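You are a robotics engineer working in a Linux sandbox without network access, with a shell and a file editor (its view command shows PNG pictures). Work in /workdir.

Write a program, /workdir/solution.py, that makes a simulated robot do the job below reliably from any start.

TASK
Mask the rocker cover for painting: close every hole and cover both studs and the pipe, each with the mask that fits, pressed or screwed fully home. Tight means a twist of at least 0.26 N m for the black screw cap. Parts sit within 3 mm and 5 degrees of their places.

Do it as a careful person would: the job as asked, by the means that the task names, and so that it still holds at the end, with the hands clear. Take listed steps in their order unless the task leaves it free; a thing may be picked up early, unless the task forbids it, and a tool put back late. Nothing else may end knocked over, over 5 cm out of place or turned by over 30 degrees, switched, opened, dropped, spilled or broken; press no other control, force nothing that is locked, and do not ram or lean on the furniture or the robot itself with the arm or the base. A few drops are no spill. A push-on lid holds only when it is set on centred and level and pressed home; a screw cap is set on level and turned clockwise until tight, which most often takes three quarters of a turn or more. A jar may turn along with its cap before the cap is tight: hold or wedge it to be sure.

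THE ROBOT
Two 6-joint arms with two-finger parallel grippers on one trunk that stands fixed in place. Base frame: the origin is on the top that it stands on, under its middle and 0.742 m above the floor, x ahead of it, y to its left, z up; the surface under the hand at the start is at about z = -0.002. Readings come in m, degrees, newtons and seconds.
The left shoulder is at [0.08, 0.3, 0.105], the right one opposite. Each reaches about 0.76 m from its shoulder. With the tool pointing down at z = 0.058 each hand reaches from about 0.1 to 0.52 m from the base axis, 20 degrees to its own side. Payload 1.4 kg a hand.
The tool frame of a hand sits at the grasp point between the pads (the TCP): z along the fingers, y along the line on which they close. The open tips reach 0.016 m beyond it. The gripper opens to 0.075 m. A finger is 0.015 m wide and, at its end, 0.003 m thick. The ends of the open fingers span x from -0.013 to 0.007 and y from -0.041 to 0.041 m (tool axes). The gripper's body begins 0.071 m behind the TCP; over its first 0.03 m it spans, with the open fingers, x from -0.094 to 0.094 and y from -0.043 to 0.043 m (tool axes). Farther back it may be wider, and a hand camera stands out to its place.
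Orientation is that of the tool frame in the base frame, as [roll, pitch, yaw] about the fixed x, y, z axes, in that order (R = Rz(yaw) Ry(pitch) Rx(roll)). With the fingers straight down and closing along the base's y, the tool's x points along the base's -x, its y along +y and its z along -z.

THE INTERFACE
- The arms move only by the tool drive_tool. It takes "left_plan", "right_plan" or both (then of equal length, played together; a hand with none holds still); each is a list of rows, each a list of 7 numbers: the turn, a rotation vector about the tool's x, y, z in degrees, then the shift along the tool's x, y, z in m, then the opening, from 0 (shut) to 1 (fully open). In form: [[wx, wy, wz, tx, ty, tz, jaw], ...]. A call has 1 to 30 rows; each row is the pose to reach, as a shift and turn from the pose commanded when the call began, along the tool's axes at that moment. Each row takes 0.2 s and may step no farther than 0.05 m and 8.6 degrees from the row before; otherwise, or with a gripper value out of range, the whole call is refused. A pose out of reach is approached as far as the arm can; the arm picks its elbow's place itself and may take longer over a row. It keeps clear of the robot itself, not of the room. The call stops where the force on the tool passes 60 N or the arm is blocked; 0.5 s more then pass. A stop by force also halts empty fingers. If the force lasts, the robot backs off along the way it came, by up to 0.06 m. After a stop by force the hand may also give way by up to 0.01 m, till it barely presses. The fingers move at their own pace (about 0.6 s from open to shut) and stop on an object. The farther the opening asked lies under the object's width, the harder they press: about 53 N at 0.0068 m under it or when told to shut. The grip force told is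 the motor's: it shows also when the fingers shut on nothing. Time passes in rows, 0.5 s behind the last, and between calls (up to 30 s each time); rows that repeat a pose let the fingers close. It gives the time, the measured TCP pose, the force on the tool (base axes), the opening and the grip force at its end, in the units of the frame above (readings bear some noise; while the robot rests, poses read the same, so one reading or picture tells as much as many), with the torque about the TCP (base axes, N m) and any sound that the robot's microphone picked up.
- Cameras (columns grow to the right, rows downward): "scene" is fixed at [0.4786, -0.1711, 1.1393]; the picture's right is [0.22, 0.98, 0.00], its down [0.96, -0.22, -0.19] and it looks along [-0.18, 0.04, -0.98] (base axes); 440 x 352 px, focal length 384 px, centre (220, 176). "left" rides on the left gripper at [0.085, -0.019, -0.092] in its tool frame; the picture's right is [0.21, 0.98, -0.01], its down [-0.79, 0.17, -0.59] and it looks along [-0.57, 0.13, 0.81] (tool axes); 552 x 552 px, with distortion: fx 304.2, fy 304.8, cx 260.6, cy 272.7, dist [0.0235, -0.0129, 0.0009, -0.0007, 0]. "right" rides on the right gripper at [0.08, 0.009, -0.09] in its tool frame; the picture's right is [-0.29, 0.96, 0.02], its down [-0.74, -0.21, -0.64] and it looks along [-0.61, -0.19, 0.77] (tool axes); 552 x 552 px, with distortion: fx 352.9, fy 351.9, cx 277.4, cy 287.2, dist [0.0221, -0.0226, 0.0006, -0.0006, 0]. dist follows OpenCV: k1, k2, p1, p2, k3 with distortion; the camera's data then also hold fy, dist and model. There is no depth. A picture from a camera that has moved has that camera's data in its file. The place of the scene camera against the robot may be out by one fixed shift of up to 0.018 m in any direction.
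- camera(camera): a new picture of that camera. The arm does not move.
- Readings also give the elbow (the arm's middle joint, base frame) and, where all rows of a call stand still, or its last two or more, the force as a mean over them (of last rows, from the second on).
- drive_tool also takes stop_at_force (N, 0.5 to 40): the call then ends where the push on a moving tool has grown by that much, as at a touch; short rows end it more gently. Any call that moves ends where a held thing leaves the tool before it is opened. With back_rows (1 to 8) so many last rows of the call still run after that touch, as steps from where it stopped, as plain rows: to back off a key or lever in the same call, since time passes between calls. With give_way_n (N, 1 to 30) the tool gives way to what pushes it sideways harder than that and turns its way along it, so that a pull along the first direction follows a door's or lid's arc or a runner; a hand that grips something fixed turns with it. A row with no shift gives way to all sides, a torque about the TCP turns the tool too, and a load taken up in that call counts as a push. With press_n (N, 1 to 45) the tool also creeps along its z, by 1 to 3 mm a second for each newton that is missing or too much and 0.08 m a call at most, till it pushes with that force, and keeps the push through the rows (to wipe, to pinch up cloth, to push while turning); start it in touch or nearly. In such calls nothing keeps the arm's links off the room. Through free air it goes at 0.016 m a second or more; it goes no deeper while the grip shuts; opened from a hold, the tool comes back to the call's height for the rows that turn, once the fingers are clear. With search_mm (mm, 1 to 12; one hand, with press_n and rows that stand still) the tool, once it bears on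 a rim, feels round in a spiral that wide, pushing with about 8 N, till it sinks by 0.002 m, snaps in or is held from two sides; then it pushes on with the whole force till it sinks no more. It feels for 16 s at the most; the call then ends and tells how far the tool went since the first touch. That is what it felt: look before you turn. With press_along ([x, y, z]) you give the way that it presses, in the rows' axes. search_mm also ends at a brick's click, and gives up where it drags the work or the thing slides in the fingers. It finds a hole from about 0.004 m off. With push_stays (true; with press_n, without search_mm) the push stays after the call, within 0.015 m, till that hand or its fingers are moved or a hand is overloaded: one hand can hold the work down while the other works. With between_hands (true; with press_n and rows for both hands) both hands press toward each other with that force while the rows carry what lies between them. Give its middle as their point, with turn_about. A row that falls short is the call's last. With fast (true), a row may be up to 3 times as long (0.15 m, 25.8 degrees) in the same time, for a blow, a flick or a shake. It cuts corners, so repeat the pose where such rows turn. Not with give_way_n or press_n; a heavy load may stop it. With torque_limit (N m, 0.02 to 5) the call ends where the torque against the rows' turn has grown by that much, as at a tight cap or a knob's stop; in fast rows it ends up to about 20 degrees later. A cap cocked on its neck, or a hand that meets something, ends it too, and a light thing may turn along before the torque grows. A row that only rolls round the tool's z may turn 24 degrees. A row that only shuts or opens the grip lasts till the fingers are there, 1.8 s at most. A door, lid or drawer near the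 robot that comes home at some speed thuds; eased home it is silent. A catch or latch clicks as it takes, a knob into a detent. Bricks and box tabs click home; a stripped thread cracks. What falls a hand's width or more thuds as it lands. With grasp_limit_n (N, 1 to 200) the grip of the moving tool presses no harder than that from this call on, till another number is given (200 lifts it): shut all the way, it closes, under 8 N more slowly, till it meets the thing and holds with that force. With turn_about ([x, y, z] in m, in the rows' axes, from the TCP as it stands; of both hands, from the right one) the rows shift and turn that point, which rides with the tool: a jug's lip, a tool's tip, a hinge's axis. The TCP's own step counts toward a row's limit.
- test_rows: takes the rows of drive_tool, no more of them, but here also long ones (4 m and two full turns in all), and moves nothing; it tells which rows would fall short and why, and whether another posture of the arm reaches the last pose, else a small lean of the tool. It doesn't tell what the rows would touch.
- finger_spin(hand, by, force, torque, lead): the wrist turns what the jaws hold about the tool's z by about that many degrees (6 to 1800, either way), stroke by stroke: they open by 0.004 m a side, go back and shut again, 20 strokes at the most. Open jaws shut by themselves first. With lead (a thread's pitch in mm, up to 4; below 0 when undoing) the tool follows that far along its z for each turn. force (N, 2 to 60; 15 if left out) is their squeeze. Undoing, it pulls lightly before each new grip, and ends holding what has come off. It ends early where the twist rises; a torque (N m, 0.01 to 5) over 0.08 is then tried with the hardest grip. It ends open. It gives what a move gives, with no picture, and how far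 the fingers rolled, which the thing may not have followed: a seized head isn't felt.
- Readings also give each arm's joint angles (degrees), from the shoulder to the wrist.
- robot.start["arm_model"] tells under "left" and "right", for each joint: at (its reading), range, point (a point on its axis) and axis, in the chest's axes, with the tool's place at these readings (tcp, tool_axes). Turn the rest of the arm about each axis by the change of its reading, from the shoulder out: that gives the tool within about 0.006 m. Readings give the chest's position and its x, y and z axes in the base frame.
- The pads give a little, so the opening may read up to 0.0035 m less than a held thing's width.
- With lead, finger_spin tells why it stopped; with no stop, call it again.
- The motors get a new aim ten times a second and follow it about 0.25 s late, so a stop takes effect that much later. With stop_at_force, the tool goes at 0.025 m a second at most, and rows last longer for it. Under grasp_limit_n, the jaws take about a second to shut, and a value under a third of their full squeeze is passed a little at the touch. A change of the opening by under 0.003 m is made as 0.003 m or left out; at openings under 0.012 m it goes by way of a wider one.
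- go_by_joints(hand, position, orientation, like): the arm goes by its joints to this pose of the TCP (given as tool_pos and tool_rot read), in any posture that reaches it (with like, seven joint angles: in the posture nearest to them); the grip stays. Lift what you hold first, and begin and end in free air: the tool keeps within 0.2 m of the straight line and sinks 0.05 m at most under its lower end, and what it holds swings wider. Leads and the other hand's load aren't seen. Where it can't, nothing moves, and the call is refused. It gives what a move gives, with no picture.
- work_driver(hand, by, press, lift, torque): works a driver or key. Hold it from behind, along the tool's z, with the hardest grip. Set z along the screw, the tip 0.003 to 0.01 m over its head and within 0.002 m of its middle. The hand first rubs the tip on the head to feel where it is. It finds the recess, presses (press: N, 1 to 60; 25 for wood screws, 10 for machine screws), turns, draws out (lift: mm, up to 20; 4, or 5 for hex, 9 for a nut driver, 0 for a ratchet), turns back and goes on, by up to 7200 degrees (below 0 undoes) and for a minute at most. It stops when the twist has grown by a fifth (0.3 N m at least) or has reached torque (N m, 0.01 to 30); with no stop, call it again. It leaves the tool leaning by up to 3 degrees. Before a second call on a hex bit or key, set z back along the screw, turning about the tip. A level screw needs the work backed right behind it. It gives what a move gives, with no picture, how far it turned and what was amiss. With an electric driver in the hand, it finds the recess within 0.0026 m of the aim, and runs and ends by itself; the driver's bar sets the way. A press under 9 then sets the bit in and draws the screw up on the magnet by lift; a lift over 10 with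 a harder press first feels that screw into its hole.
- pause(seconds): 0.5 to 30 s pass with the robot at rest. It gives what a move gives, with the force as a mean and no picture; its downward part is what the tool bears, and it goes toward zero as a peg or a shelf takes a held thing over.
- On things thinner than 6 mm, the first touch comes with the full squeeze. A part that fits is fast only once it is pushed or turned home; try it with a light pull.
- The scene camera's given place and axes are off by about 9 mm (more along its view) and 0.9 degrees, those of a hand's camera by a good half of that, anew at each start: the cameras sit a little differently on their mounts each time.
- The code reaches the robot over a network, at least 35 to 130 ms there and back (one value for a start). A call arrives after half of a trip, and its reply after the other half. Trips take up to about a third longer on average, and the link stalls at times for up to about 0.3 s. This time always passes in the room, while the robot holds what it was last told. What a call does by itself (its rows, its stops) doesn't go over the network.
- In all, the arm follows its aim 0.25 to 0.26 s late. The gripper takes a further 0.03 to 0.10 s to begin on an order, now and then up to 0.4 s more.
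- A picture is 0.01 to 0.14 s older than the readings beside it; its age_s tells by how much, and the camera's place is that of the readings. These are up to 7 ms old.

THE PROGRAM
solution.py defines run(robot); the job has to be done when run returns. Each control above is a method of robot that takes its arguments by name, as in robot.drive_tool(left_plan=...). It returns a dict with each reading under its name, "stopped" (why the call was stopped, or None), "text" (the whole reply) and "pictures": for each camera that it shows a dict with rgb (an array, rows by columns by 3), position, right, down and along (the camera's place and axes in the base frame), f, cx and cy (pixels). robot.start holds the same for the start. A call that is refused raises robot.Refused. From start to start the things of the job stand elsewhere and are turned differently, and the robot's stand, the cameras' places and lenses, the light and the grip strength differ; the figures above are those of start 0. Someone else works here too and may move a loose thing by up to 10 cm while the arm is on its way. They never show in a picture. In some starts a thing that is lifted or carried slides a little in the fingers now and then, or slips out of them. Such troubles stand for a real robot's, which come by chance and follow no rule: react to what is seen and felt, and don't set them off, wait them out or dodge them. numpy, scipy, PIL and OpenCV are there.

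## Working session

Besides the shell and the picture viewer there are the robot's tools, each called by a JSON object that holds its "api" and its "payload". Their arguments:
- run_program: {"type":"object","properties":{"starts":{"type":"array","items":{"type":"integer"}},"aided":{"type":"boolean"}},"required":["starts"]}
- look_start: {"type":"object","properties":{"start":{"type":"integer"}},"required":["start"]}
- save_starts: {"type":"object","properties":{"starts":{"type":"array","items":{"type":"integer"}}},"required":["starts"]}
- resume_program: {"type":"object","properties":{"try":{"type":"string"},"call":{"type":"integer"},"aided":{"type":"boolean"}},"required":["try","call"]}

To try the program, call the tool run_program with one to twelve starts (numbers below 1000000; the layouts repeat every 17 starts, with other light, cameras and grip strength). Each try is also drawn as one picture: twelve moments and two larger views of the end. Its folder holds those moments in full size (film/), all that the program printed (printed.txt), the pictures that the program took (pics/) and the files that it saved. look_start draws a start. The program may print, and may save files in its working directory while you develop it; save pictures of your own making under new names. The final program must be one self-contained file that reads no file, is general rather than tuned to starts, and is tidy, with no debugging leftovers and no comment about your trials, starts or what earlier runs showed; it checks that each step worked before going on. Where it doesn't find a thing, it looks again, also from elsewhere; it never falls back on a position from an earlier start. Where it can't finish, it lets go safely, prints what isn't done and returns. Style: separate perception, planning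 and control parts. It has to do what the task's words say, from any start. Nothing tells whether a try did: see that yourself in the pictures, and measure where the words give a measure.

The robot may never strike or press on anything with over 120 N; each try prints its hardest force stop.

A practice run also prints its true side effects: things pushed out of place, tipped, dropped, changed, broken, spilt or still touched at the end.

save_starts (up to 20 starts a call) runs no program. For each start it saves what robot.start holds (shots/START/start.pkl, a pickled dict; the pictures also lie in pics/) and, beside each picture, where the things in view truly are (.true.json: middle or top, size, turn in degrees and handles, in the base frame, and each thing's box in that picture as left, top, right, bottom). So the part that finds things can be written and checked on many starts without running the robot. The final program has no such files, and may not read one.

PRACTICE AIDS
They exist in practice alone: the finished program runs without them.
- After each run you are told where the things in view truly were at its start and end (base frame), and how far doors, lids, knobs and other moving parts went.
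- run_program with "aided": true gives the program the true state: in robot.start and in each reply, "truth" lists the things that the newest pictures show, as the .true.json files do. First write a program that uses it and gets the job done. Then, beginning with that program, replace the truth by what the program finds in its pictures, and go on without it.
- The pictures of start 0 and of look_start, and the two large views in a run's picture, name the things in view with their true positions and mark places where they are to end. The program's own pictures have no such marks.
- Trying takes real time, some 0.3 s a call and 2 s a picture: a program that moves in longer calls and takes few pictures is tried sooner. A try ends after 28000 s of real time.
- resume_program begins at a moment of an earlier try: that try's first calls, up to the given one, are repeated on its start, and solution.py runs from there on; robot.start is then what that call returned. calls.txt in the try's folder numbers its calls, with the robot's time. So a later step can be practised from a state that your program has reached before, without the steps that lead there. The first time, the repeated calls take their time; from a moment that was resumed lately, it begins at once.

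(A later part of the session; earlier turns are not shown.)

```bash
cd /workdir && cat src/25_masks.py
```

```text
# ======================================================================================
# Perception: the masks
# ======================================================================================

def colour_values(view):
    """Redness, yellowness and brightness of each pixel; shade hardly changes the first two."""
    logs = np.log(cv2.GaussianBlur(view.rgb.astype(np.float32), (0, 0), 0.8) + 25)
    return np.dstack([logs[..., 0] - logs[..., 1], logs[..., 1] - logs[..., 2], logs[..., 1]])


def tint(values, colour, grey):
    """How far colours lie inside (positive) or outside those of a mask; `grey` is the cover's."""
    red, yellow, light = np.moveaxis(values, -1, 0)
    if colour == "yellow":
        return np.minimum(yellow - 0.5 * red - 0.4, 4 * (0.35 - np.abs(red - 0.13)))
    if colour == "warm":
        return red - 0.42
    if colour == "green":
        return np.minimum(0.2 * yellow - red - 0.13, 2 * yellow - 0.1)
    if colour == "blue":
        return np.minimum(-red - yellow - 0.4, -3 * yellow - 0.3)
    warmth = red + yellow - float(grey[0] + grey[1])
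    return np.minimum(0.25 - 2 * np.abs(warmth + 0.03), float(grey[2]) - light - 0.3)


def disc(diameter):
    return cv2.getStructuringElement(cv2.MORPH_ELLIPSE, (int(diameter) | 1,) * 2)


def main_blob(marked, weights, gap):
    """The group of marked pixels that weighs most; parts less than `gap` apart belong together."""
    marked = cv2.morphologyEx(marked.astype(np.uint8), cv2.MORPH_OPEN, np.ones((3, 3)))
    labels = cv2.connectedComponents(cv2.dilate(marked, disc(gap)))[1] * marked
    return labels == 1 + np.bincount(labels.ravel(), weights.ravel(), 2)[1:].argmax()


def ramp(values, middle, width):
    return np.clip(0.5 + (values - middle) / width, 0, 1)


class Shape:
    """Convex solids as a camera sees them. The `unsure` ones may be hidden in a hole."""

    def __init__(self, solids, unsure=(), lines=()):
        self.solids, self.unsure = list(solids), list(unsure)
        self.planes, segments = [], [np.stack([line, np.roll(line, 1, 0)], 1) for line in lines]
        for solid in self.solids:
            hull = ConvexHull(solid)
            normals = hull.equations[:, :3]
            self.planes.append(np.unique(hull.equations.round(6), axis=0))
            is_sharp = angle_between(normals[:, None], normals[hull.neighbors]) > 25 * DEG
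            face, corner = np.nonzero(is_sharp & (hull.neighbors > np.arange(len(normals))[:, None]))
            segments.append(solid[hull.simplices[face[:, None], (corner[:, None] + [1, 2]) % 3]])
        self.creases = np.vstack(segments)

    def is_visible(self, points, eye):
        visible = np.ones(len(points), bool)
        for planes in self.planes:
            outside, slope = points @ planes[:, :3].T + planes[:, 3] + 0.1 * MM, (eye - points) @ planes[:, :3].T
            crossing = -outside / (slope + 1e-12)
            visible &= np.where(slope < 0, crossing, 0).max(1) > np.where(slope < 0, 1, crossing).min(1)
        return visible

    def edges(self, view, pose):
        """Points on the visible edges, their pixels and normals, and which are on the outline."""
        hulls, segments = [], []
        for solid in self.solids + self.unsure:
            pixels = view.project(apply(pose, solid))
            order = cv2.convexHull(pixels.astype(np.float32), returnPoints=False)[:, 0]
            hulls.append((pixels[order], unit(pixels[np.roll(order, -1)] - pixels[order])[:, ::-1] * [1, -1]))
            segments.append(solid[np.c_[order, np.roll(order, -1)]])
        segments[len(self.solids):] = [self.creases]
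        owners = np.repeat([*range(len(self.solids)), -1], [len(group) for group in segments])
        segments = np.vstack(segments)
        spans = np.diff(view.project(apply(pose, segments)), axis=1)[:, 0]
        run = np.r_[0, np.cumsum(norm(spans) + 1e-6)]
        places = np.arange(0, run[-1] - 0.1, max(EDGE_STEP, run[-1] / 1500))
        index, share = np.divmod(np.interp(places, run, np.arange(len(run))), 1)
        index = index.astype(int)
        points = segments[index, 0] + share[:, None] * (segments[index, 1] - segments[index, 0])
        pixels, normals, owners = view.project(apply(pose, points)), unit(spans[index])[:, ::-1] * [1, -1], owners[index]
        beyond = np.array([((pixels[:, None] - corners) * sides).sum(2).max(1) for corners, sides in hulls])
        is_own = owners == np.arange(len(hulls))[:, None]
        is_outer = (is_own | (beyond > 1)).all(0) & (owners >= 0)
        is_inner = (beyond < -1).any(0) & (is_own | (np.abs(beyond) > 0.5)).all(0)
        is_inner[is_inner] = self.is_visible(points[is_inner], apply(inverse(pose), view.eye[None]))
        return [values[is_outer | is_inner] for values in (points, pixels, normals, is_outer)]


class Patch:
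    """What one view shows of a mask that lies within `reach` of a point.

    Its likeness is 1 where the mask's colour shows, and 0.5 where shade or sheen may hide it."""

    def __init__(self, view, kind, point, reach):
        self.view, self.slack = view, view.slack
        self.pixel_size = norm(point - view.eye) / view.focal[0]
        self.colours = cv2.GaussianBlur(np.sqrt(view.rgb + np.float32(10)), (0, 0), 0.7)
        shown, away, values = view.hidden == 0, view.distances_from(point), colour_values(view)
        near, weights = shown & (away < 1.2 * kind.radius + reach), np.exp(-(away / (kind.radius + reach)) ** 2)
        strength = tint(values, kind.colour, view.grey)
        core = np.argsort(np.where(near, -strength * weights, np.inf), axis=None)[:1 + int(0.2 * kind.area / self.pixel_size ** 2)]
        if kind.colour != "black":
            hue = unit(np.median(values.reshape(-1, 3)[core, :2], 0))
            strength -= 1.5 * np.maximum(np.abs(values[..., :2] @ [-hue[1], hue[0]]) - 0.15, 0) * (strength > 0) * np.minimum(2 * strength, 1)
        outer = np.median(strength[near]) if near.any() else 0.0
        contrast = strength.ravel()[core].mean() - outer
        level = max(outer + 0.5 * contrast, 0.0)
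        self.blob = main_blob(near & (strength > level), weights, 4.5 * MM / self.pixel_size)
        for _ in range(3):
            gap = cv2.distanceTransform((~self.blob).astype(np.uint8), cv2.DIST_L2, 3)
            around = shown & (gap > 3) & (gap < 12) & (strength < level)
            if around.any():
                outer = np.percentile(strength[around], 70)
                contrast = np.percentile(strength[self.blob], 80) - outer
                level = outer + 0.4 * contrast
                self.blob = main_blob(near & (strength > level), weights, 4.5 * MM / self.pixel_size)
        contrast = max(contrast, 0.05)
        is_faint = ramp(strength, max(outer + 0.15 * contrast, min(level, 0.0)), 0.15 * contrast)
        is_dark = 1 - ramp(self.colours.max(2), 7.0, 1.0)
        self.likeness = np.maximum(ramp(strength, level, 0.5 * contrast), 0.5 * np.maximum(is_faint, is_dark)).astype(np.float32)
        self.pixels = np.argwhere(self.blob)[:, ::-1].astype(float)

    def profiles(self, pixels, normals, reach):
        """Steps along the normals, and at each the change of colour and the fall in likeness."""
        steps = np.arange(-reach - 2, reach + 2.1, 0.5)
        lines = pixels[:, None] + normals[:, None] * steps[:, None]
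        colours, likeness = sample(self.colours, lines), np.clip(sample(self.likeness, lines), 0, 1)
        shown = self.view.shows(lines)
        counts = shown[:, :-8] & shown[:, 8:] & (np.maximum(likeness[:, :-8], likeness[:, 8:]) > 0.25)
        return steps[4:-4], norm(colours[:, 5:-3] - colours[:, 3:-5]) * counts, (likeness[:, :-8] - likeness[:, 8:]) * counts

    def crossings(self, pixels, normals, is_outer, reach):
        """Where the mask's edges cross these normals, and how sure each crossing is."""
        steps, change, fall = self.profiles(pixels, normals, reach)
        outer = np.clip(fall / 0.45, 0, 1) ** 2 * (1 - 0.5 * (steps / reach) ** 2)
        inner = (np.abs(fall) < 0.7) * np.exp(-0.5 * (steps / min(reach / 2, 2.5)) ** 2)
        merit = change * np.where(is_outer[:, None], outer, inner)
        best = np.arange(len(merit)), merit.argmax(1)
        peak = change * (np.abs(steps - steps[best[1], None]) <= 1)
        places = np.where(is_outer, peak_places(merit), peak_places(peak))
        sharpness = ramp(change[best] - np.percentile(change, 30, axis=1), 0.3, 0.4) * inner[best]
        sureness = np.where(is_outer, np.clip(2 * fall[best] - 0.4, 0, 1), 0.7 * sharpness * (reach < 7))
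        return pixels + normals * (steps[0] + 0.5 * places)[:, None], sureness * self.view.shows(pixels)

    def drawn(self, solids, pose, offset):
        canvas = np.zeros_like(self.view.hidden)
        for solid in solids:
            corners = np.clip(self.view.project(apply(pose, solid)) + offset, -5000, 5000)
            cv2.fillConvexPoly(canvas, cv2.convexHull((8 * corners).round().astype(np.int32)), 1, shift=3)
        return (canvas > 0) & (self.view.hidden == 0)

    def agreement(self, shape, pose, offset):
        """How well the shape at this pose overlaps with what is seen, and how well its edges show."""
        drawn = self.drawn(shape.solids, pose, offset)
        missed = self.blob & ~drawn & ~self.drawn(shape.unsure, pose, offset)
        likeness = self.likeness[drawn]
        overlap = min(np.sum(likeness > 0.3), 2.5 * np.sum(likeness > 0.6)) / max(np.sum(drawn | missed), 1)
        _, pixels, normals, _ = shape.edges(self.view, pose)
        if not len(pixels):
            return 0.0, 0.0
        steps, change, _ = self.profiles(pixels + offset, normals, 3)
        peak = change[:, np.abs(steps) <= 1].max(1)
        support = (peak - change.min(1)) / (change.max(1) + 0.25) - 0.35
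        return overlap, np.sum(support * self.view.shows(pixels + offset)) * EDGE_STEP / np.sqrt(len(self.pixels) + 100)


@dataclass
class Fit:
    pose: np.ndarray
    overlap: float
    merit: float


def fit_pose(shape, patches, pose, prior):
    """Fit the shape's edges to the patches. `prior` gives further residuals for a batch of poses.

    Each view may be out sideways by its slack, and its outline may lie a little in or out."""
    centre = shift(*np.vstack(shape.solids).mean(0))
    offsets, stride = np.zeros((len(patches), 3)), pose_spread(4, 15)
    for reach in (12, 10, 8, 6, 4, 3, 3, 3):
        pairs = []
        for patch, offset in zip(patches, offsets):
            points, pixels, normals, is_outer = shape.edges(patch.view, pose)
            if len(points) < 5:
                return Fit(pose, 0.0, 0.0)
            pairs.append((points, normals, is_outer, *patch.crossings(pixels + offset[:2], normals, is_outer, reach)))

        def moved(batch):
            return pose @ centre @ to_pose(batch[..., :6] * stride) @ inverse(centre)

        def residuals(batch):
            poses, shifted = moved(batch), offsets + batch[:, 6:].reshape(len(batch), -1, 3)
            parts = [batch[:, :6], prior(poses)]
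            for n, (patch, (points, normals, is_outer, edges, sureness)) in enumerate(zip(patches, pairs)):
                misses = ((patch.view.project(apply(poses, points)) + shifted[:, n, None, :2] - edges) * normals).sum(2)
                misses += shifted[:, n, 2:] * is_outer
                parts.append(misses * sureness / EDGE_NOISE / np.sqrt(1 + (3 * misses[0] / reach) ** 2))
                parts.append(shifted[:, n] * patch.pixel_size / [patch.slack, patch.slack, EDGE_BIAS])
            return np.hstack(parts)

        step = minimise(residuals, np.zeros(6 + offsets.size), 2)
        pose, offsets = moved(step), offsets + step[6:].reshape(-1, 3)
    overlap, support = np.mean([patch.agreement(shape, pose, offset[:2]) for patch, offset in zip(patches, offsets)], 0)
    return Fit(pose, overlap, overlap + EDGE_WEIGHT * support)


EDGE_STEP = 2.0
EDGE_WEIGHT = 0.15
EDGE_NOISE = 1.5
EDGE_BIAS = 0.25 * MM


def attitudes(is_round):
    step = 8 if is_round else 15
    tilts = [(azimuth, tilt) for tilt in np.linspace(0, np.pi, 1 + 180 // step)
             for azimuth in np.linspace(0, 2 * np.pi, 1 + int(359 / step * np.sin(tilt)), endpoint=False)]
    azimuth, tilt = np.transpose(tilts)[..., None]
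    spins = np.arange(0, 360, 360 if is_round else 20) * DEG
    return (turn("z", azimuth) @ turn("y", tilt) @ turn("z", spins - azimuth)).reshape(-1, 4, 4)


def likely_poses(shape, is_round, turns, patches, floor, count=6):
    """Unlike poses on a floor, among these turns, in which the shape's outline suits the patches best."""
    ring, misfit = circle(1, 16), np.zeros(len(turns))
    heights = floor - (turns[:, 2, :3] @ np.vstack(shape.solids).T).min(1)
    for patch in patches:
        contour = np.vstack(cv2.findContours(patch.blob.astype(np.uint8), cv2.RETR_EXTERNAL, cv2.CHAIN_APPROX_NONE)[0])
        rays = patch.view.rays(contour[:, 0].astype(float))
        sight = unit(rays.mean(0))
        axes = np.linalg.svd(sight[None])[2][1:]
        distance = (floor + 12 * MM - patch.view.eye[2]) / min(sight[2], -0.1)
        seen = (rays @ axes.T @ ring.T * distance + patch.pixel_size / 2).astype(np.float32)
        directions = (ring @ axes @ turns[:, :3, :3]).astype(np.float32)
        extents = np.array([(directions @ solid.T.astype(np.float32)).max(2) for solid in shape.solids])
        offsets = (seen.max(0) - extents.max(0)) @ ring * 2 / len(ring)
        extents += offsets @ ring.T
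        gaps = (seen[::1 + len(seen) // 40] - extents[:, :, None]).max(3).min(0)
        misfit += np.minimum(np.abs(gaps), 2.5 * MM).mean(1) + np.abs(seen.max(0) - extents.max(0)).mean(1)
    lines = sight * distance + offsets @ axes
    poses = shift(*(patch.view.eye + lines * ((heights - patch.view.eye[2]) / lines[:, 2])[:, None]).T) @ turns
    chosen = [poses[np.argmin(misfit - turns[:, 2, 2])]]
    for _ in range(count - 1):
        alike = angle_between(turns[:, :3, 2], chosen[-1][:3, 2]) < 20 * DEG
        misfit[alike & (is_round | (angle_between(turns[:, :3, 0], chosen[-1][:3, 0]) < 45 * DEG))] = np.inf
        chosen.append(poses[misfit.argmin()])
    return chosen


def shape_of(kind, is_sunk=False, squash=np.eye(4)):
    """A mask's shape: a plug may be sunk in a hole, and a cap is hollow and may be squashed."""
    if kind.plug:
        return Shape(kind.head, kind.plug) if is_sunk else Shape(kind.solids)
    bore = np.c_[circle(BORE * kind.width / 2, 24), np.zeros(24)]
    return Shape([apply(squash, solid) for solid in kind.head], lines=[apply(squash, bore)])


BORE = 0.63


def end_merit(kind, patch, pose):
    """Whether the end of a cap that faces the camera is hollow or flat as it should be."""
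    facing = unit(patch.view.eye - (pose @ shift(*kind.middle))[:3, 3]) @ pose[:3, 2]
    if kind.plug or abs(facing) < 0.3:
        return 0.0
    rings = [np.c_[circle(share * kind.width, 16), np.full(16, kind.height * (facing > 0))] for share in (0.1, 0.38)]
    inner, outer = np.median(sample(patch.colours, patch.view.project(apply(pose, np.array(rings)))).max(2), 1)
    return -np.sign(facing) * np.clip(0.95 - inner / outer, -0.03, 0.2)


def fit_resting(kind, patches, floor, is_sunk=False):
    """Fit a mask that rests on a surface at this height, or with its head on the rim of a hole in it."""
    shape, patch = shape_of(kind, is_sunk), patches[-1]
    points = np.vstack(shape.solids)
    centre = shift(z=(points[:, 2].min() + kind.height) / 2)

    def fit_from(pose):
        fit = fit_pose(shape, patches, pose, lambda poses: (apply(poses, points)[..., 2:].min(1) - floor) / (2.5 * MM))
        fit.merit += sum(end_merit(kind, each, fit.pose) for each in patches) + 0.02 * (fit.pose[2, 2] > 0.8)
        fit.merit -= is_sunk * (0.05 + (fit.pose[2, 2] < 0.6))
        return fit

    turns = attitudes(kind.is_round)
    turns = turns[turns[:, 2, 2] > 0.6] if is_sunk else turns
    fits = [fit_from(pose) for pose in likely_poses(shape, kind.is_round, turns, patches, floor, 4 if is_sunk else 6)]
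    for flip, is_mirrored in () if is_sunk else ((0, True), (np.pi, False), (np.pi, True)):
        pose = best_of(fits).pose @ centre @ turn("x", flip)
        if is_mirrored:
            sight = unit(pose[:3, 3] - patch.view.eye)
            pose[:3, :3] = (np.eye(3) - 2 * np.outer(sight, sight)) @ pose[:3, :3] * [1, -1, 1]
        fits.append(fit_from(pose @ inverse(centre)))
    trace("merits", np.array([(100 * fit.merit, np.arccos(fit.pose[2, 2]) / DEG) for fit in fits]).astype(int)) if VERBOSE else 0  # DEV
    return best_of(fits)


def best_of(fits):
    return max(fits, key=lambda fit: fit.merit)


def near_to(expected, frame, spread):
    """Prior that keeps a pose near the expected one; `spread` is in the axes of `frame`."""
    return lambda poses: to_twist(inverse(frame) @ poses @ inverse(expected) @ frame) / spread


def held_shape(kind, held, opening, is_sunk=False):
    share = min((opening + 1.5 * MM) / kind.width, 1)
    return shape_of(kind, is_sunk, inverse(held) @ np.diag([1, share, 1, 1]) @ held)


def fit_held(kind, view, tool, held, opening, is_pushed=False):
    """Fit a mask that was last known to sit at `held` in the tool frame.

    It seldom turns in the fingers, so a fit that has it turned must be clearly the better."""
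    shape, pad, expected = held_shape(kind, held, opening, is_pushed), tool @ shift(*PAD_MIDDLE), tool @ held
    patch = Patch(view, kind, apply(expected, kind.middle[None])[0], 6 * MM)
    fits = [fit_pose(shape, [patch], expected, near_to(expected, pad, PUSHED if is_pushed else GRIPPED))]
    for angle in np.array([0, -18, 18] + [-36, 36, -60, 60] * int(fits[0].merit < 1.25)) * DEG:
        slipped = turned_about(expected, pad[:3, 3], pad[:3, 1] * angle)
        fits.append(fit_pose(shape, [patch], slipped, near_to(slipped, pad, SLIPPED)))
        fits[-1].merit -= 0.05 + 0.1 * angle_between(fits[-1].pose[:3, 2], expected[:3, 2])
    fit = best_of(fits)
    trace("merits", np.array([(100 * fit.merit, np.arccos(fit.pose[2, 2]) / DEG) for fit in fits]).astype(int)) if VERBOSE else 0  # DEV
    trace("held", kind, shape, fit, [patch], near_to(expected, pad, pose_spread(1, 1))(fit.pose))  # DEV
    return fit


# How far a mask may have moved in the fingers, along and about the tool's axes.
GRIPPED = pose_spread(1, 1) * [1.2, 0.7, 1.2, 2, 2.5, 2]
PUSHED = pose_spread(1, 1) * [0.4, 0.4, 4, 1, 1.5, 1]
SLIPPED = pose_spread(1, 1) * [4, 0.7, 4, 2, 6, 2]


def fit_seated(kind, view, home):
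    """Fit a mask that sits in its seat, whether it is down or not."""
    shape = shape_of(kind, True)
    patch = Patch(view, kind, apply(home, np.vstack(kind.head)).mean(0) + 4 * MM * UP, 8 * MM)
    mouth, spread = home @ shift(z=kind.depth), pose_spread(1, 1) * [0.3, 0.3, 8, 4, 4, 3]
    starts = [shift(z=share * kind.depth) @ home for share in (0.0, 0.5)]
    fit = best_of([fit_pose(shape, [patch], start, near_to(home, mouth, spread)) for start in starts])
    if fit.overlap < 0.9 and not kind.is_screwed:
        for axis in circle(25 * DEG, 6):
            cocked = turned_about(starts[1], mouth[:3, 3], np.r_[axis, 0])
            other = fit_pose(shape, [patch], cocked, near_to(cocked, mouth, 2 * spread))
            fit = best_of([fit, replace(other, merit=other.merit - 0.08)])
    trace("seated", kind, shape, fit, [patch], (fit.pose - home)[:3, 3] / MM)  # DEV
    return fit


def nearest_alike(kind, pose, reference):
    """The pose that looks the same as this one and is turned least against the reference."""
    spins = [0] if kind.is_keyed else np.arange(0, 360, 1 if kind.is_round else 180)
    poses = pose @ turn("z", np.array(spins) * DEG)
    return poses[(poses[:, :3, :3] * reference[:3, :3]).sum((1, 2)).argmax()]
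```

```bash
cd /workdir && cat src/27_bench.py src/30_planning.py
```

```text
# ======================================================================================
# Perception: what is where on the bench
# ======================================================================================

@dataclass(eq=False)
class Seat:
    kind: Kind
    mouth: np.ndarray
    spin: float = 0.0
    is_taken: bool = False
    is_fast: bool = False
    seen: np.ndarray = None
    failures: int = 0

    @property
    def height(self):
        """How far above home its mask stood when last seen."""
        return self.seen[2, 3] - self.home[2, 3]

    @property
    def tilt(self):
        return angle_between(self.seen[:3, 2], UP)

    @property
    def home(self):
        return self.mouth @ shift(z=-self.kind.depth) @ turn("z", self.spin)

    @property
    def point(self):
        return self.mouth[:3, 3]

    @property
    def head(self):
        """Middle of what shows of the mask when it is home."""
        return apply(self.home, np.vstack(self.kind.head)).mean(0)


@dataclass(eq=False)
class Mask:
    """A loose mask, or something of its colour."""
    kind: Kind
    point: np.ndarray
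    floor: float
    doubt: float
    oddness: float
    pose: np.ndarray = None
    patches: list = field(default_factory=list)
    failures: int = 0

    def set_pose(self, pose):
        self.pose, self.point, self.doubt = pose, (pose @ shift(*self.kind.middle))[:3, 3], 1 * MM

    @property
    def block(self):
        if self.pose is None:
            return column(self.point, 0.8 * self.kind.radius + self.doubt / 2, self.floor + self.kind.height)
        points = apply(self.pose, self.kind.points)
        return column(self.point, norm((points - self.point)[:, :2]).max(), points[:, 2].max())


LIKELY = 1.0


class Bench:
    """The cover with its seats, the boards and the loose masks."""

    CELL = 2.5 * MM
    GRID = np.stack(np.meshgrid(np.arange(-0.1, 0.78, CELL), np.arange(-0.85, 0.85, CELL), 12 * MM), -1)[:, :, 0]

    def __init__(self, cover, scale, bases):
        self.cover, self.scale = cover, scale
        self.kinds = [kind.scaled(scale) for kind in KINDS]
        self.seats = [Seat(kind, self.on_cover(*mouth)) for kind, mouths in zip(self.kinds, SEATS) for mouth in mouths]
        self.stand = stand_blocks(bases)
        self.boards, self.masks = [], []

    def open_seats(self, kind, without=()):
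        """The empty seats of a kind on which no other mask lies."""
        strays = [mask for mask in self.masks if mask.pose is not None and mask.oddness < LIKELY and mask not in without]
        return [seat for seat in self.seats if seat.kind is kind and not seat.is_taken
                and all(norm((mask.point - seat.point)[:2]) > 20 * MM for mask in strays)]

    def unseat(self, seat):
        """From now on, count the mask in this seat as a loose one."""
        seat.is_taken = seat.is_fast = False
        mask = Mask(seat.kind, seat.head, apply(seat.seen, np.vstack(seat.kind.head))[:, 2].min(), 0.0, -0.5)
        mask.set_pose(seat.seen)
        self.masks.append(mask)

    def on_cover(self, x=0, y=0, z=0):
        return self.cover @ shift(*np.array([x, y, z]) * MM * self.scale)

    def sized_block(self, pose, *sizes):
        return block(pose, *np.array(sizes) * MM * self.scale)

    @property
    def surfaces(self):
        """Blocks on which a mask can rest."""
        return ([self.sized_block(self.cover, 221, 102, 7), self.sized_block(self.cover, 184, 78, 53, 15)]
                + [self.sized_block(pose, 76, 86, 22) for pose, _ in self.boards] + self.stand[:2])

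    def blocks(self, without=()):
        """All obstacles but the arms and the given masks and seats."""
        blocks = self.surfaces + self.stand[2:] + [self.sized_block(self.cover, 197, 93, 16)]
        blocks += [self.sized_block(self.on_cover(x, y), 30, 18, 22) for x in (-176, 176) for y in (-83, 83)]
        for seat in self.seats:
            if seat not in without:
                radius = norm(seat.kind.points[:, :2]).max()
                top = seat.home[2, 3] + seat.kind.height + 2 * MM if seat.is_taken else seat.point[2]
                blocks.append(column(seat.point, radius + 1 * MM, top))
        return blocks + [mask.block for mask in self.masks if mask not in without and mask.oddness < LIKELY]

    def floor_under(self, point, margin=0.0):
        beside = block_distances(self.surfaces, point)[0]
        return np.max(np.array(self.surfaces)[:, 6], where=beside < margin, initial=0.0)

    def cover_grey(self, view):
        """Colour values of the cover's top in this view, or None if too little of it shows."""
        spots = MM * self.scale * np.array(list(itertools.product(range(-165, 166, 10), range(-55, 56, 10), [52])))
        pixels = view.project(apply(self.cover, spots))
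        pixels = pixels[view.shows(pixels)]
        return np.median(sample(colour_values(view), pixels[None])[0], 0) if len(pixels) > 12 else None

    def note_boards(self, view, rims):
        holes = BOARD_HOLES * self.scale
        beside = block_distances(self.surfaces[1:2], view.on_level(rims.mean(1), 55 * MM))[0][:, 0]
        rims, used = rims[beside > 10 * MM], set()
        for pose, pairing in match_pattern(view, rims, holes, 4 * MM, 0.06):
            found = set(pairing[pairing >= 0])
            if len(found) >= 3 and holes[pairing >= 0, 3].sum() > 24 * MM and not found & used:
                used |= found
                doubt = norm(pose[:3, 3] - view.eye) / len(found)
                same = [board for board in self.boards if norm((board[0] - pose)[:3, 3]) < 0.13]
                if all(doubt < other or norm((place - pose)[:3, 3]) > 25 * MM for place, other in same):
                    self.boards = [board for board in self.boards if norm((board[0] - pose)[:3, 3]) >= 0.13] + [(pose, doubt)]

    def blobs(self, view, colour):
        """Middle and area of each spot of a colour that stands out on the bench."""
        pixels = view.project(self.GRID)
        shown = view.shows(pixels) & (unit(view.eye - self.GRID)[..., 2] > 0.4)
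        values = sample(colour_values(view), pixels)
        strength = tint(values, colour, view.grey)
        signal, least = (4.5 - values[..., 2], 0.2) if colour == "black" else (strength, 0.1)
        levels = np.clip(128 + 80 * np.where(shown, signal, np.median(signal[shown]) if shown.any() else 0), 0, 255).astype(np.uint8)
        marked = shown & (strength > -0.03) & (levels > cv2.medianBlur(levels, 41) + 80 * least)
        size = 9 if colour == "black" else 2
        marked = cv2.morphologyEx(marked.astype(np.uint8), cv2.MORPH_OPEN, cv2.getStructuringElement(cv2.MORPH_ELLIPSE, (size, size)))
        count, labels = cv2.connectedComponents(marked)
        for label in range(1, count):
            points = self.GRID[labels == label]
            middle = points.mean(0)
            steepness = unit(view.eye - middle)[2]
            if norm(points - middle).max() * steepness < 50 * MM:
                is_cut = not shown[cv2.dilate((labels == label).astype(np.uint8), np.ones((3, 3))) > 0].all()
                yield middle, len(points) * self.CELL ** 2 * steepness, strength[labels == label].max(), is_cut

    def sightings(self, view):
        """The loose masks that a view shows."""
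        for colour in dict.fromkeys(kind.colour for kind in self.kinds):
            known = [seat.head for seat in self.seats if seat.is_taken and seat.kind.colour == colour]
            if colour == "yellow":
                known += [self.on_cover(*brass)[:3, 3] for brass in BRASS]
            if colour == "black":
                known += list(apply(self.cover, COVER_HOLES[:6, :3] * self.scale))
            for middle, area, strength, is_cut in self.blobs(view, colour):
                ray = unit(middle - view.eye)
                if any(norm(np.cross(point - view.eye, ray)) < 12 * MM for point in known):
                    continue
                for floor in sorted({surface[6] for surface in self.surfaces} | {0.0}, reverse=True):
                    point = view.eye + ray * (floor + 12 * MM - view.eye[2]) / ray[2]
                    if self.floor_under(point, 3 * MM) >= floor:
                        break
                distance = norm(point - view.eye)
                area *= (distance / norm(middle - view.eye)) ** 2
                kind = min((kind for kind in self.kinds if kind.colour == colour), key=lambda kind: abs(np.log(area / kind.area)))
                if 0.2 < area / kind.area < 3.5:
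                    doubt = 3 * MM + 0.008 * distance / -ray[2] + 10 * MM * is_cut
                    yield Mask(kind, point, floor, doubt, abs(np.log(area / kind.area)) + max(1 - strength / 0.15, 0))

    def note_masks(self, view):
        """Bring the list of loose masks up to date."""
        unseen = list(self.masks)
        for new in list(self.sightings(view)):
            alike = [mask for mask in self.masks if mask.kind.colour == new.kind.colour]
            old = min(alike, key=lambda mask: norm(mask.point - new.point), default=None)
            if old is None or norm(old.point - new.point) > 18 * MM + old.doubt + new.doubt:
                self.masks.append(new)
                continue
            if old in unseen:
                unseen.remove(old)
            if new.doubt < old.doubt:
                old.kind, old.point, old.floor, old.doubt, old.oddness = new.kind, new.point, new.floor, new.doubt, new.oddness
        for mask in unseen:
            way = view.eye - mask.point
            ring = view.project(mask.point + np.c_[circle(12 * MM + mask.doubt, 8), np.zeros(8)])
            if norm(way) < 0.4 and unit(way)[2] > 0.6 and view.shows(ring).all() and in_sight(self.surfaces + self.stand, view.eye[None], mask.point, 5 * MM):
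                self.masks.remove(mask)

    def refit(self, mask, view):
        """Fit a mask's kind and pose to this view and to the last one of it; returns the overlap."""
        if mask not in self.masks:
            self.masks.append(mask)
        kinds = [kind for kind in self.kinds if kind.colour == mask.kind.colour]
        patch = Patch(view, max(kinds, key=lambda kind: kind.radius), mask.point, 10 * MM + mask.doubt)
        if len(patch.pixels) * patch.pixel_size ** 2 < 0.25 * min(kind.area for kind in kinds):
            return 0.0
        for earlier in mask.patches:
            earlier.slack = 1.5 * MM
        patch.slack = 0.2 * MM
        mask.patches = mask.patches[-1:] + [patch]
        fits = []
        floors = [mask.floor] + [self.floor_under(mask.point, margin) for margin in (-15 * MM, 15 * MM)]
        for floor in dict.fromkeys(floors + [0.0, BOARD_HOLES[0, 2] * self.scale]):
            if floor in floors or all(fit.overlap < 0.88 for fit, _, _ in fits):
                fits += [(fit_resting(kind, mask.patches, floor), kind, floor) for kind in kinds]
                fits += [(fit_resting(kind, mask.patches, floor, True), kind, floor) for kind in kinds if kind.plug and floor > 15 * MM]
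        for fit, kind, floor in fits:
            point = apply(fit.pose, kind.middle[None])[0]
            fit.merit += 0.1 * any(floor == self.floor_under(point, margin) for margin in (-6 * MM, 6 * MM))
        fit, mask.kind, mask.floor = max(fits, key=lambda entry: entry[0].merit)
        mask.set_pose(fit.pose)
        trace("examine", mask.kind, shape_of(mask.kind), fit, mask.patches, mask.floor / MM)  # DEV
        self.masks = [each for each in self.masks if each is mask or norm(each.point - mask.point) > 12 * MM + 0.5 * each.doubt]
        return fit.overlap


# ======================================================================================
# Planning
# ======================================================================================

class Setback(Exception):
    """A step could not be planned or did not work."""


class Barred(Setback):
    """There is no way to a posture; a new plan will avoid it."""


def link_balls(model, q):
    """Balls that fill upper arm and forearm."""
    frames = link_frames(model.true_joints(q))
    links = [np.array([(0, 0, z, 45 * MM) for z in np.linspace(*span, 5)]) for span in ((0.13, UPPER_ARM), (0.05, FOREARM))]
    return np.concatenate([moved_balls(model.base() @ frame, link) for frame, link in zip(frames, links)], -2)


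@dataclass
class Space:
    """The room as one arm meets it: blocks, the other arm's and its load's balls, barred postures."""
    model: ArmModel
    blocks: list
    other: np.ndarray
    load: np.ndarray
    barred: list

    def bar_cost(self, q):
        return sum((8 * np.exp(-(norm((q - each) * [1, 1, 1, 1, 1, 0.5]) / (16 * DEG)) ** 2) for each in self.barred), 0 * q[..., 0])

    def hand(self, opening):
        return np.vstack([hand_balls(opening, self.model.mount()[:3, 3]), self.load])

    def balls(self, q, opening):
        return np.concatenate([moved_balls(self.model.tool(q), self.hand(opening)), link_balls(self.model, q)], -2)

    def clearance(self, q, opening):
        """Least free gap round the arm in each of these postures."""
        if not len(q):
            return np.zeros(0)
        balls = self.balls(q, opening)
        gaps = (free_distance(self.blocks, balls) - balls[..., 3]).min(-1)
        gaps = np.minimum(gaps, ball_gaps(balls[:, :-10], balls[:, -10:-5]))
        return np.minimum(gaps, ball_gaps(balls, self.other)) if len(self.other) else gaps

    def routes(self, start, goal, opening, random):
        """Series of postures that lead from start to goal through free air, best first."""
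        ends = self.clearance(np.array([start, goal]), opening) - 2 * MM

        def shortfall(postures):
            legs = [np.linspace(a, b, 2 + int(np.abs(b - a).max() / (2.5 * DEG))) for a, b in zip(postures, postures[1:])]
            path = np.vstack(legs)
            run = np.r_[0, np.cumsum(norm(np.diff(forward(path)[:, :3, 3], axis=0)))]
            wanted = np.minimum(np.minimum(ends[0] + 0.15 * run, ends[1] + 0.15 * (run[-1] - run)), ROUTE_MARGIN)
            return (wanted - self.clearance(path, opening)).max()

        def detours():
            yield []
            for lift, shares in itertools.product((5, 10, 18, 30, 45), ((0.5,), (0.2, 0.8), (0.0, 1.0))):
                yield [start + (goal - start) * share - np.array([0, 0.7, 0.7, 0, 0, 0]) * lift * DEG for share in shares]
            for _ in range(60):
                yield [end + random.normal([0, -15, -15, 0, 0, 0], 20) * DEG for end in (start, goal)]

        narrow = []
        for detour in detours():
            detour = [np.clip(q, np.maximum(JOINT_LOW, [-3, -3, 0.55, -3, -3, -3]), JOINT_HIGH) for q in detour]
            lack = shortfall([start, *detour, goal])
            if lack <= 0:
                yield [*detour, goal]
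            elif lack < ROUTE_MARGIN / 2:
                narrow.append((lack, [*detour, goal]))
        yield from (route for _, route in sorted(narrow, key=lambda entry: entry[0]))


ROUTE_MARGIN = 22 * MM
JOINT_MARGIN = 2.5 * DEG


def viewpoints(space, target, opening, random, distances, elevations, margin=25 * MM, count=1500):
    """Postures from which the hand's camera sees a point, clear of the fingers."""
    elevation, azimuth = random.uniform(*elevations, count) * DEG, random.uniform(0, 2 * np.pi, count)
    cameras = (shift(*target) @ turn("z", azimuth) @ turn("y", np.pi / 2 + elevation)
               @ shift(z=-random.uniform(*distances, count)) @ turn("z", random.uniform(0, 2 * np.pi, count))
               @ turn("y", random.uniform(-12, 12, count) * DEG) @ turn("x", -random.uniform(20, 27, count) * DEG))
    q = space.model.joints(cameras @ inverse(space.model.mount()))
    q = q[(joint_room(q) > JOINT_MARGIN) & in_sight(space.blocks, cameras[:, :3, 3], target, 8 * MM)][:250]
    return q[space.clearance(q, opening) > margin]


def varied_tour(postures, start, count):
    """Some of the postures, as unlike each other as can be, in a short order."""
    chosen = []
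    for _ in range(min(count, len(postures))):
        differences = (postures[:, None] - np.array(chosen or [postures.mean(0)])) * [2, 1, 1, 1, 1, 0.6]
        chosen.append(postures[norm(differences).min(1).argmax()])
    tour = [start]
    while chosen:
        tour.append(chosen.pop(norm(np.array(chosen) - tour[-1]).argmin()))
    return tour[1:]
```

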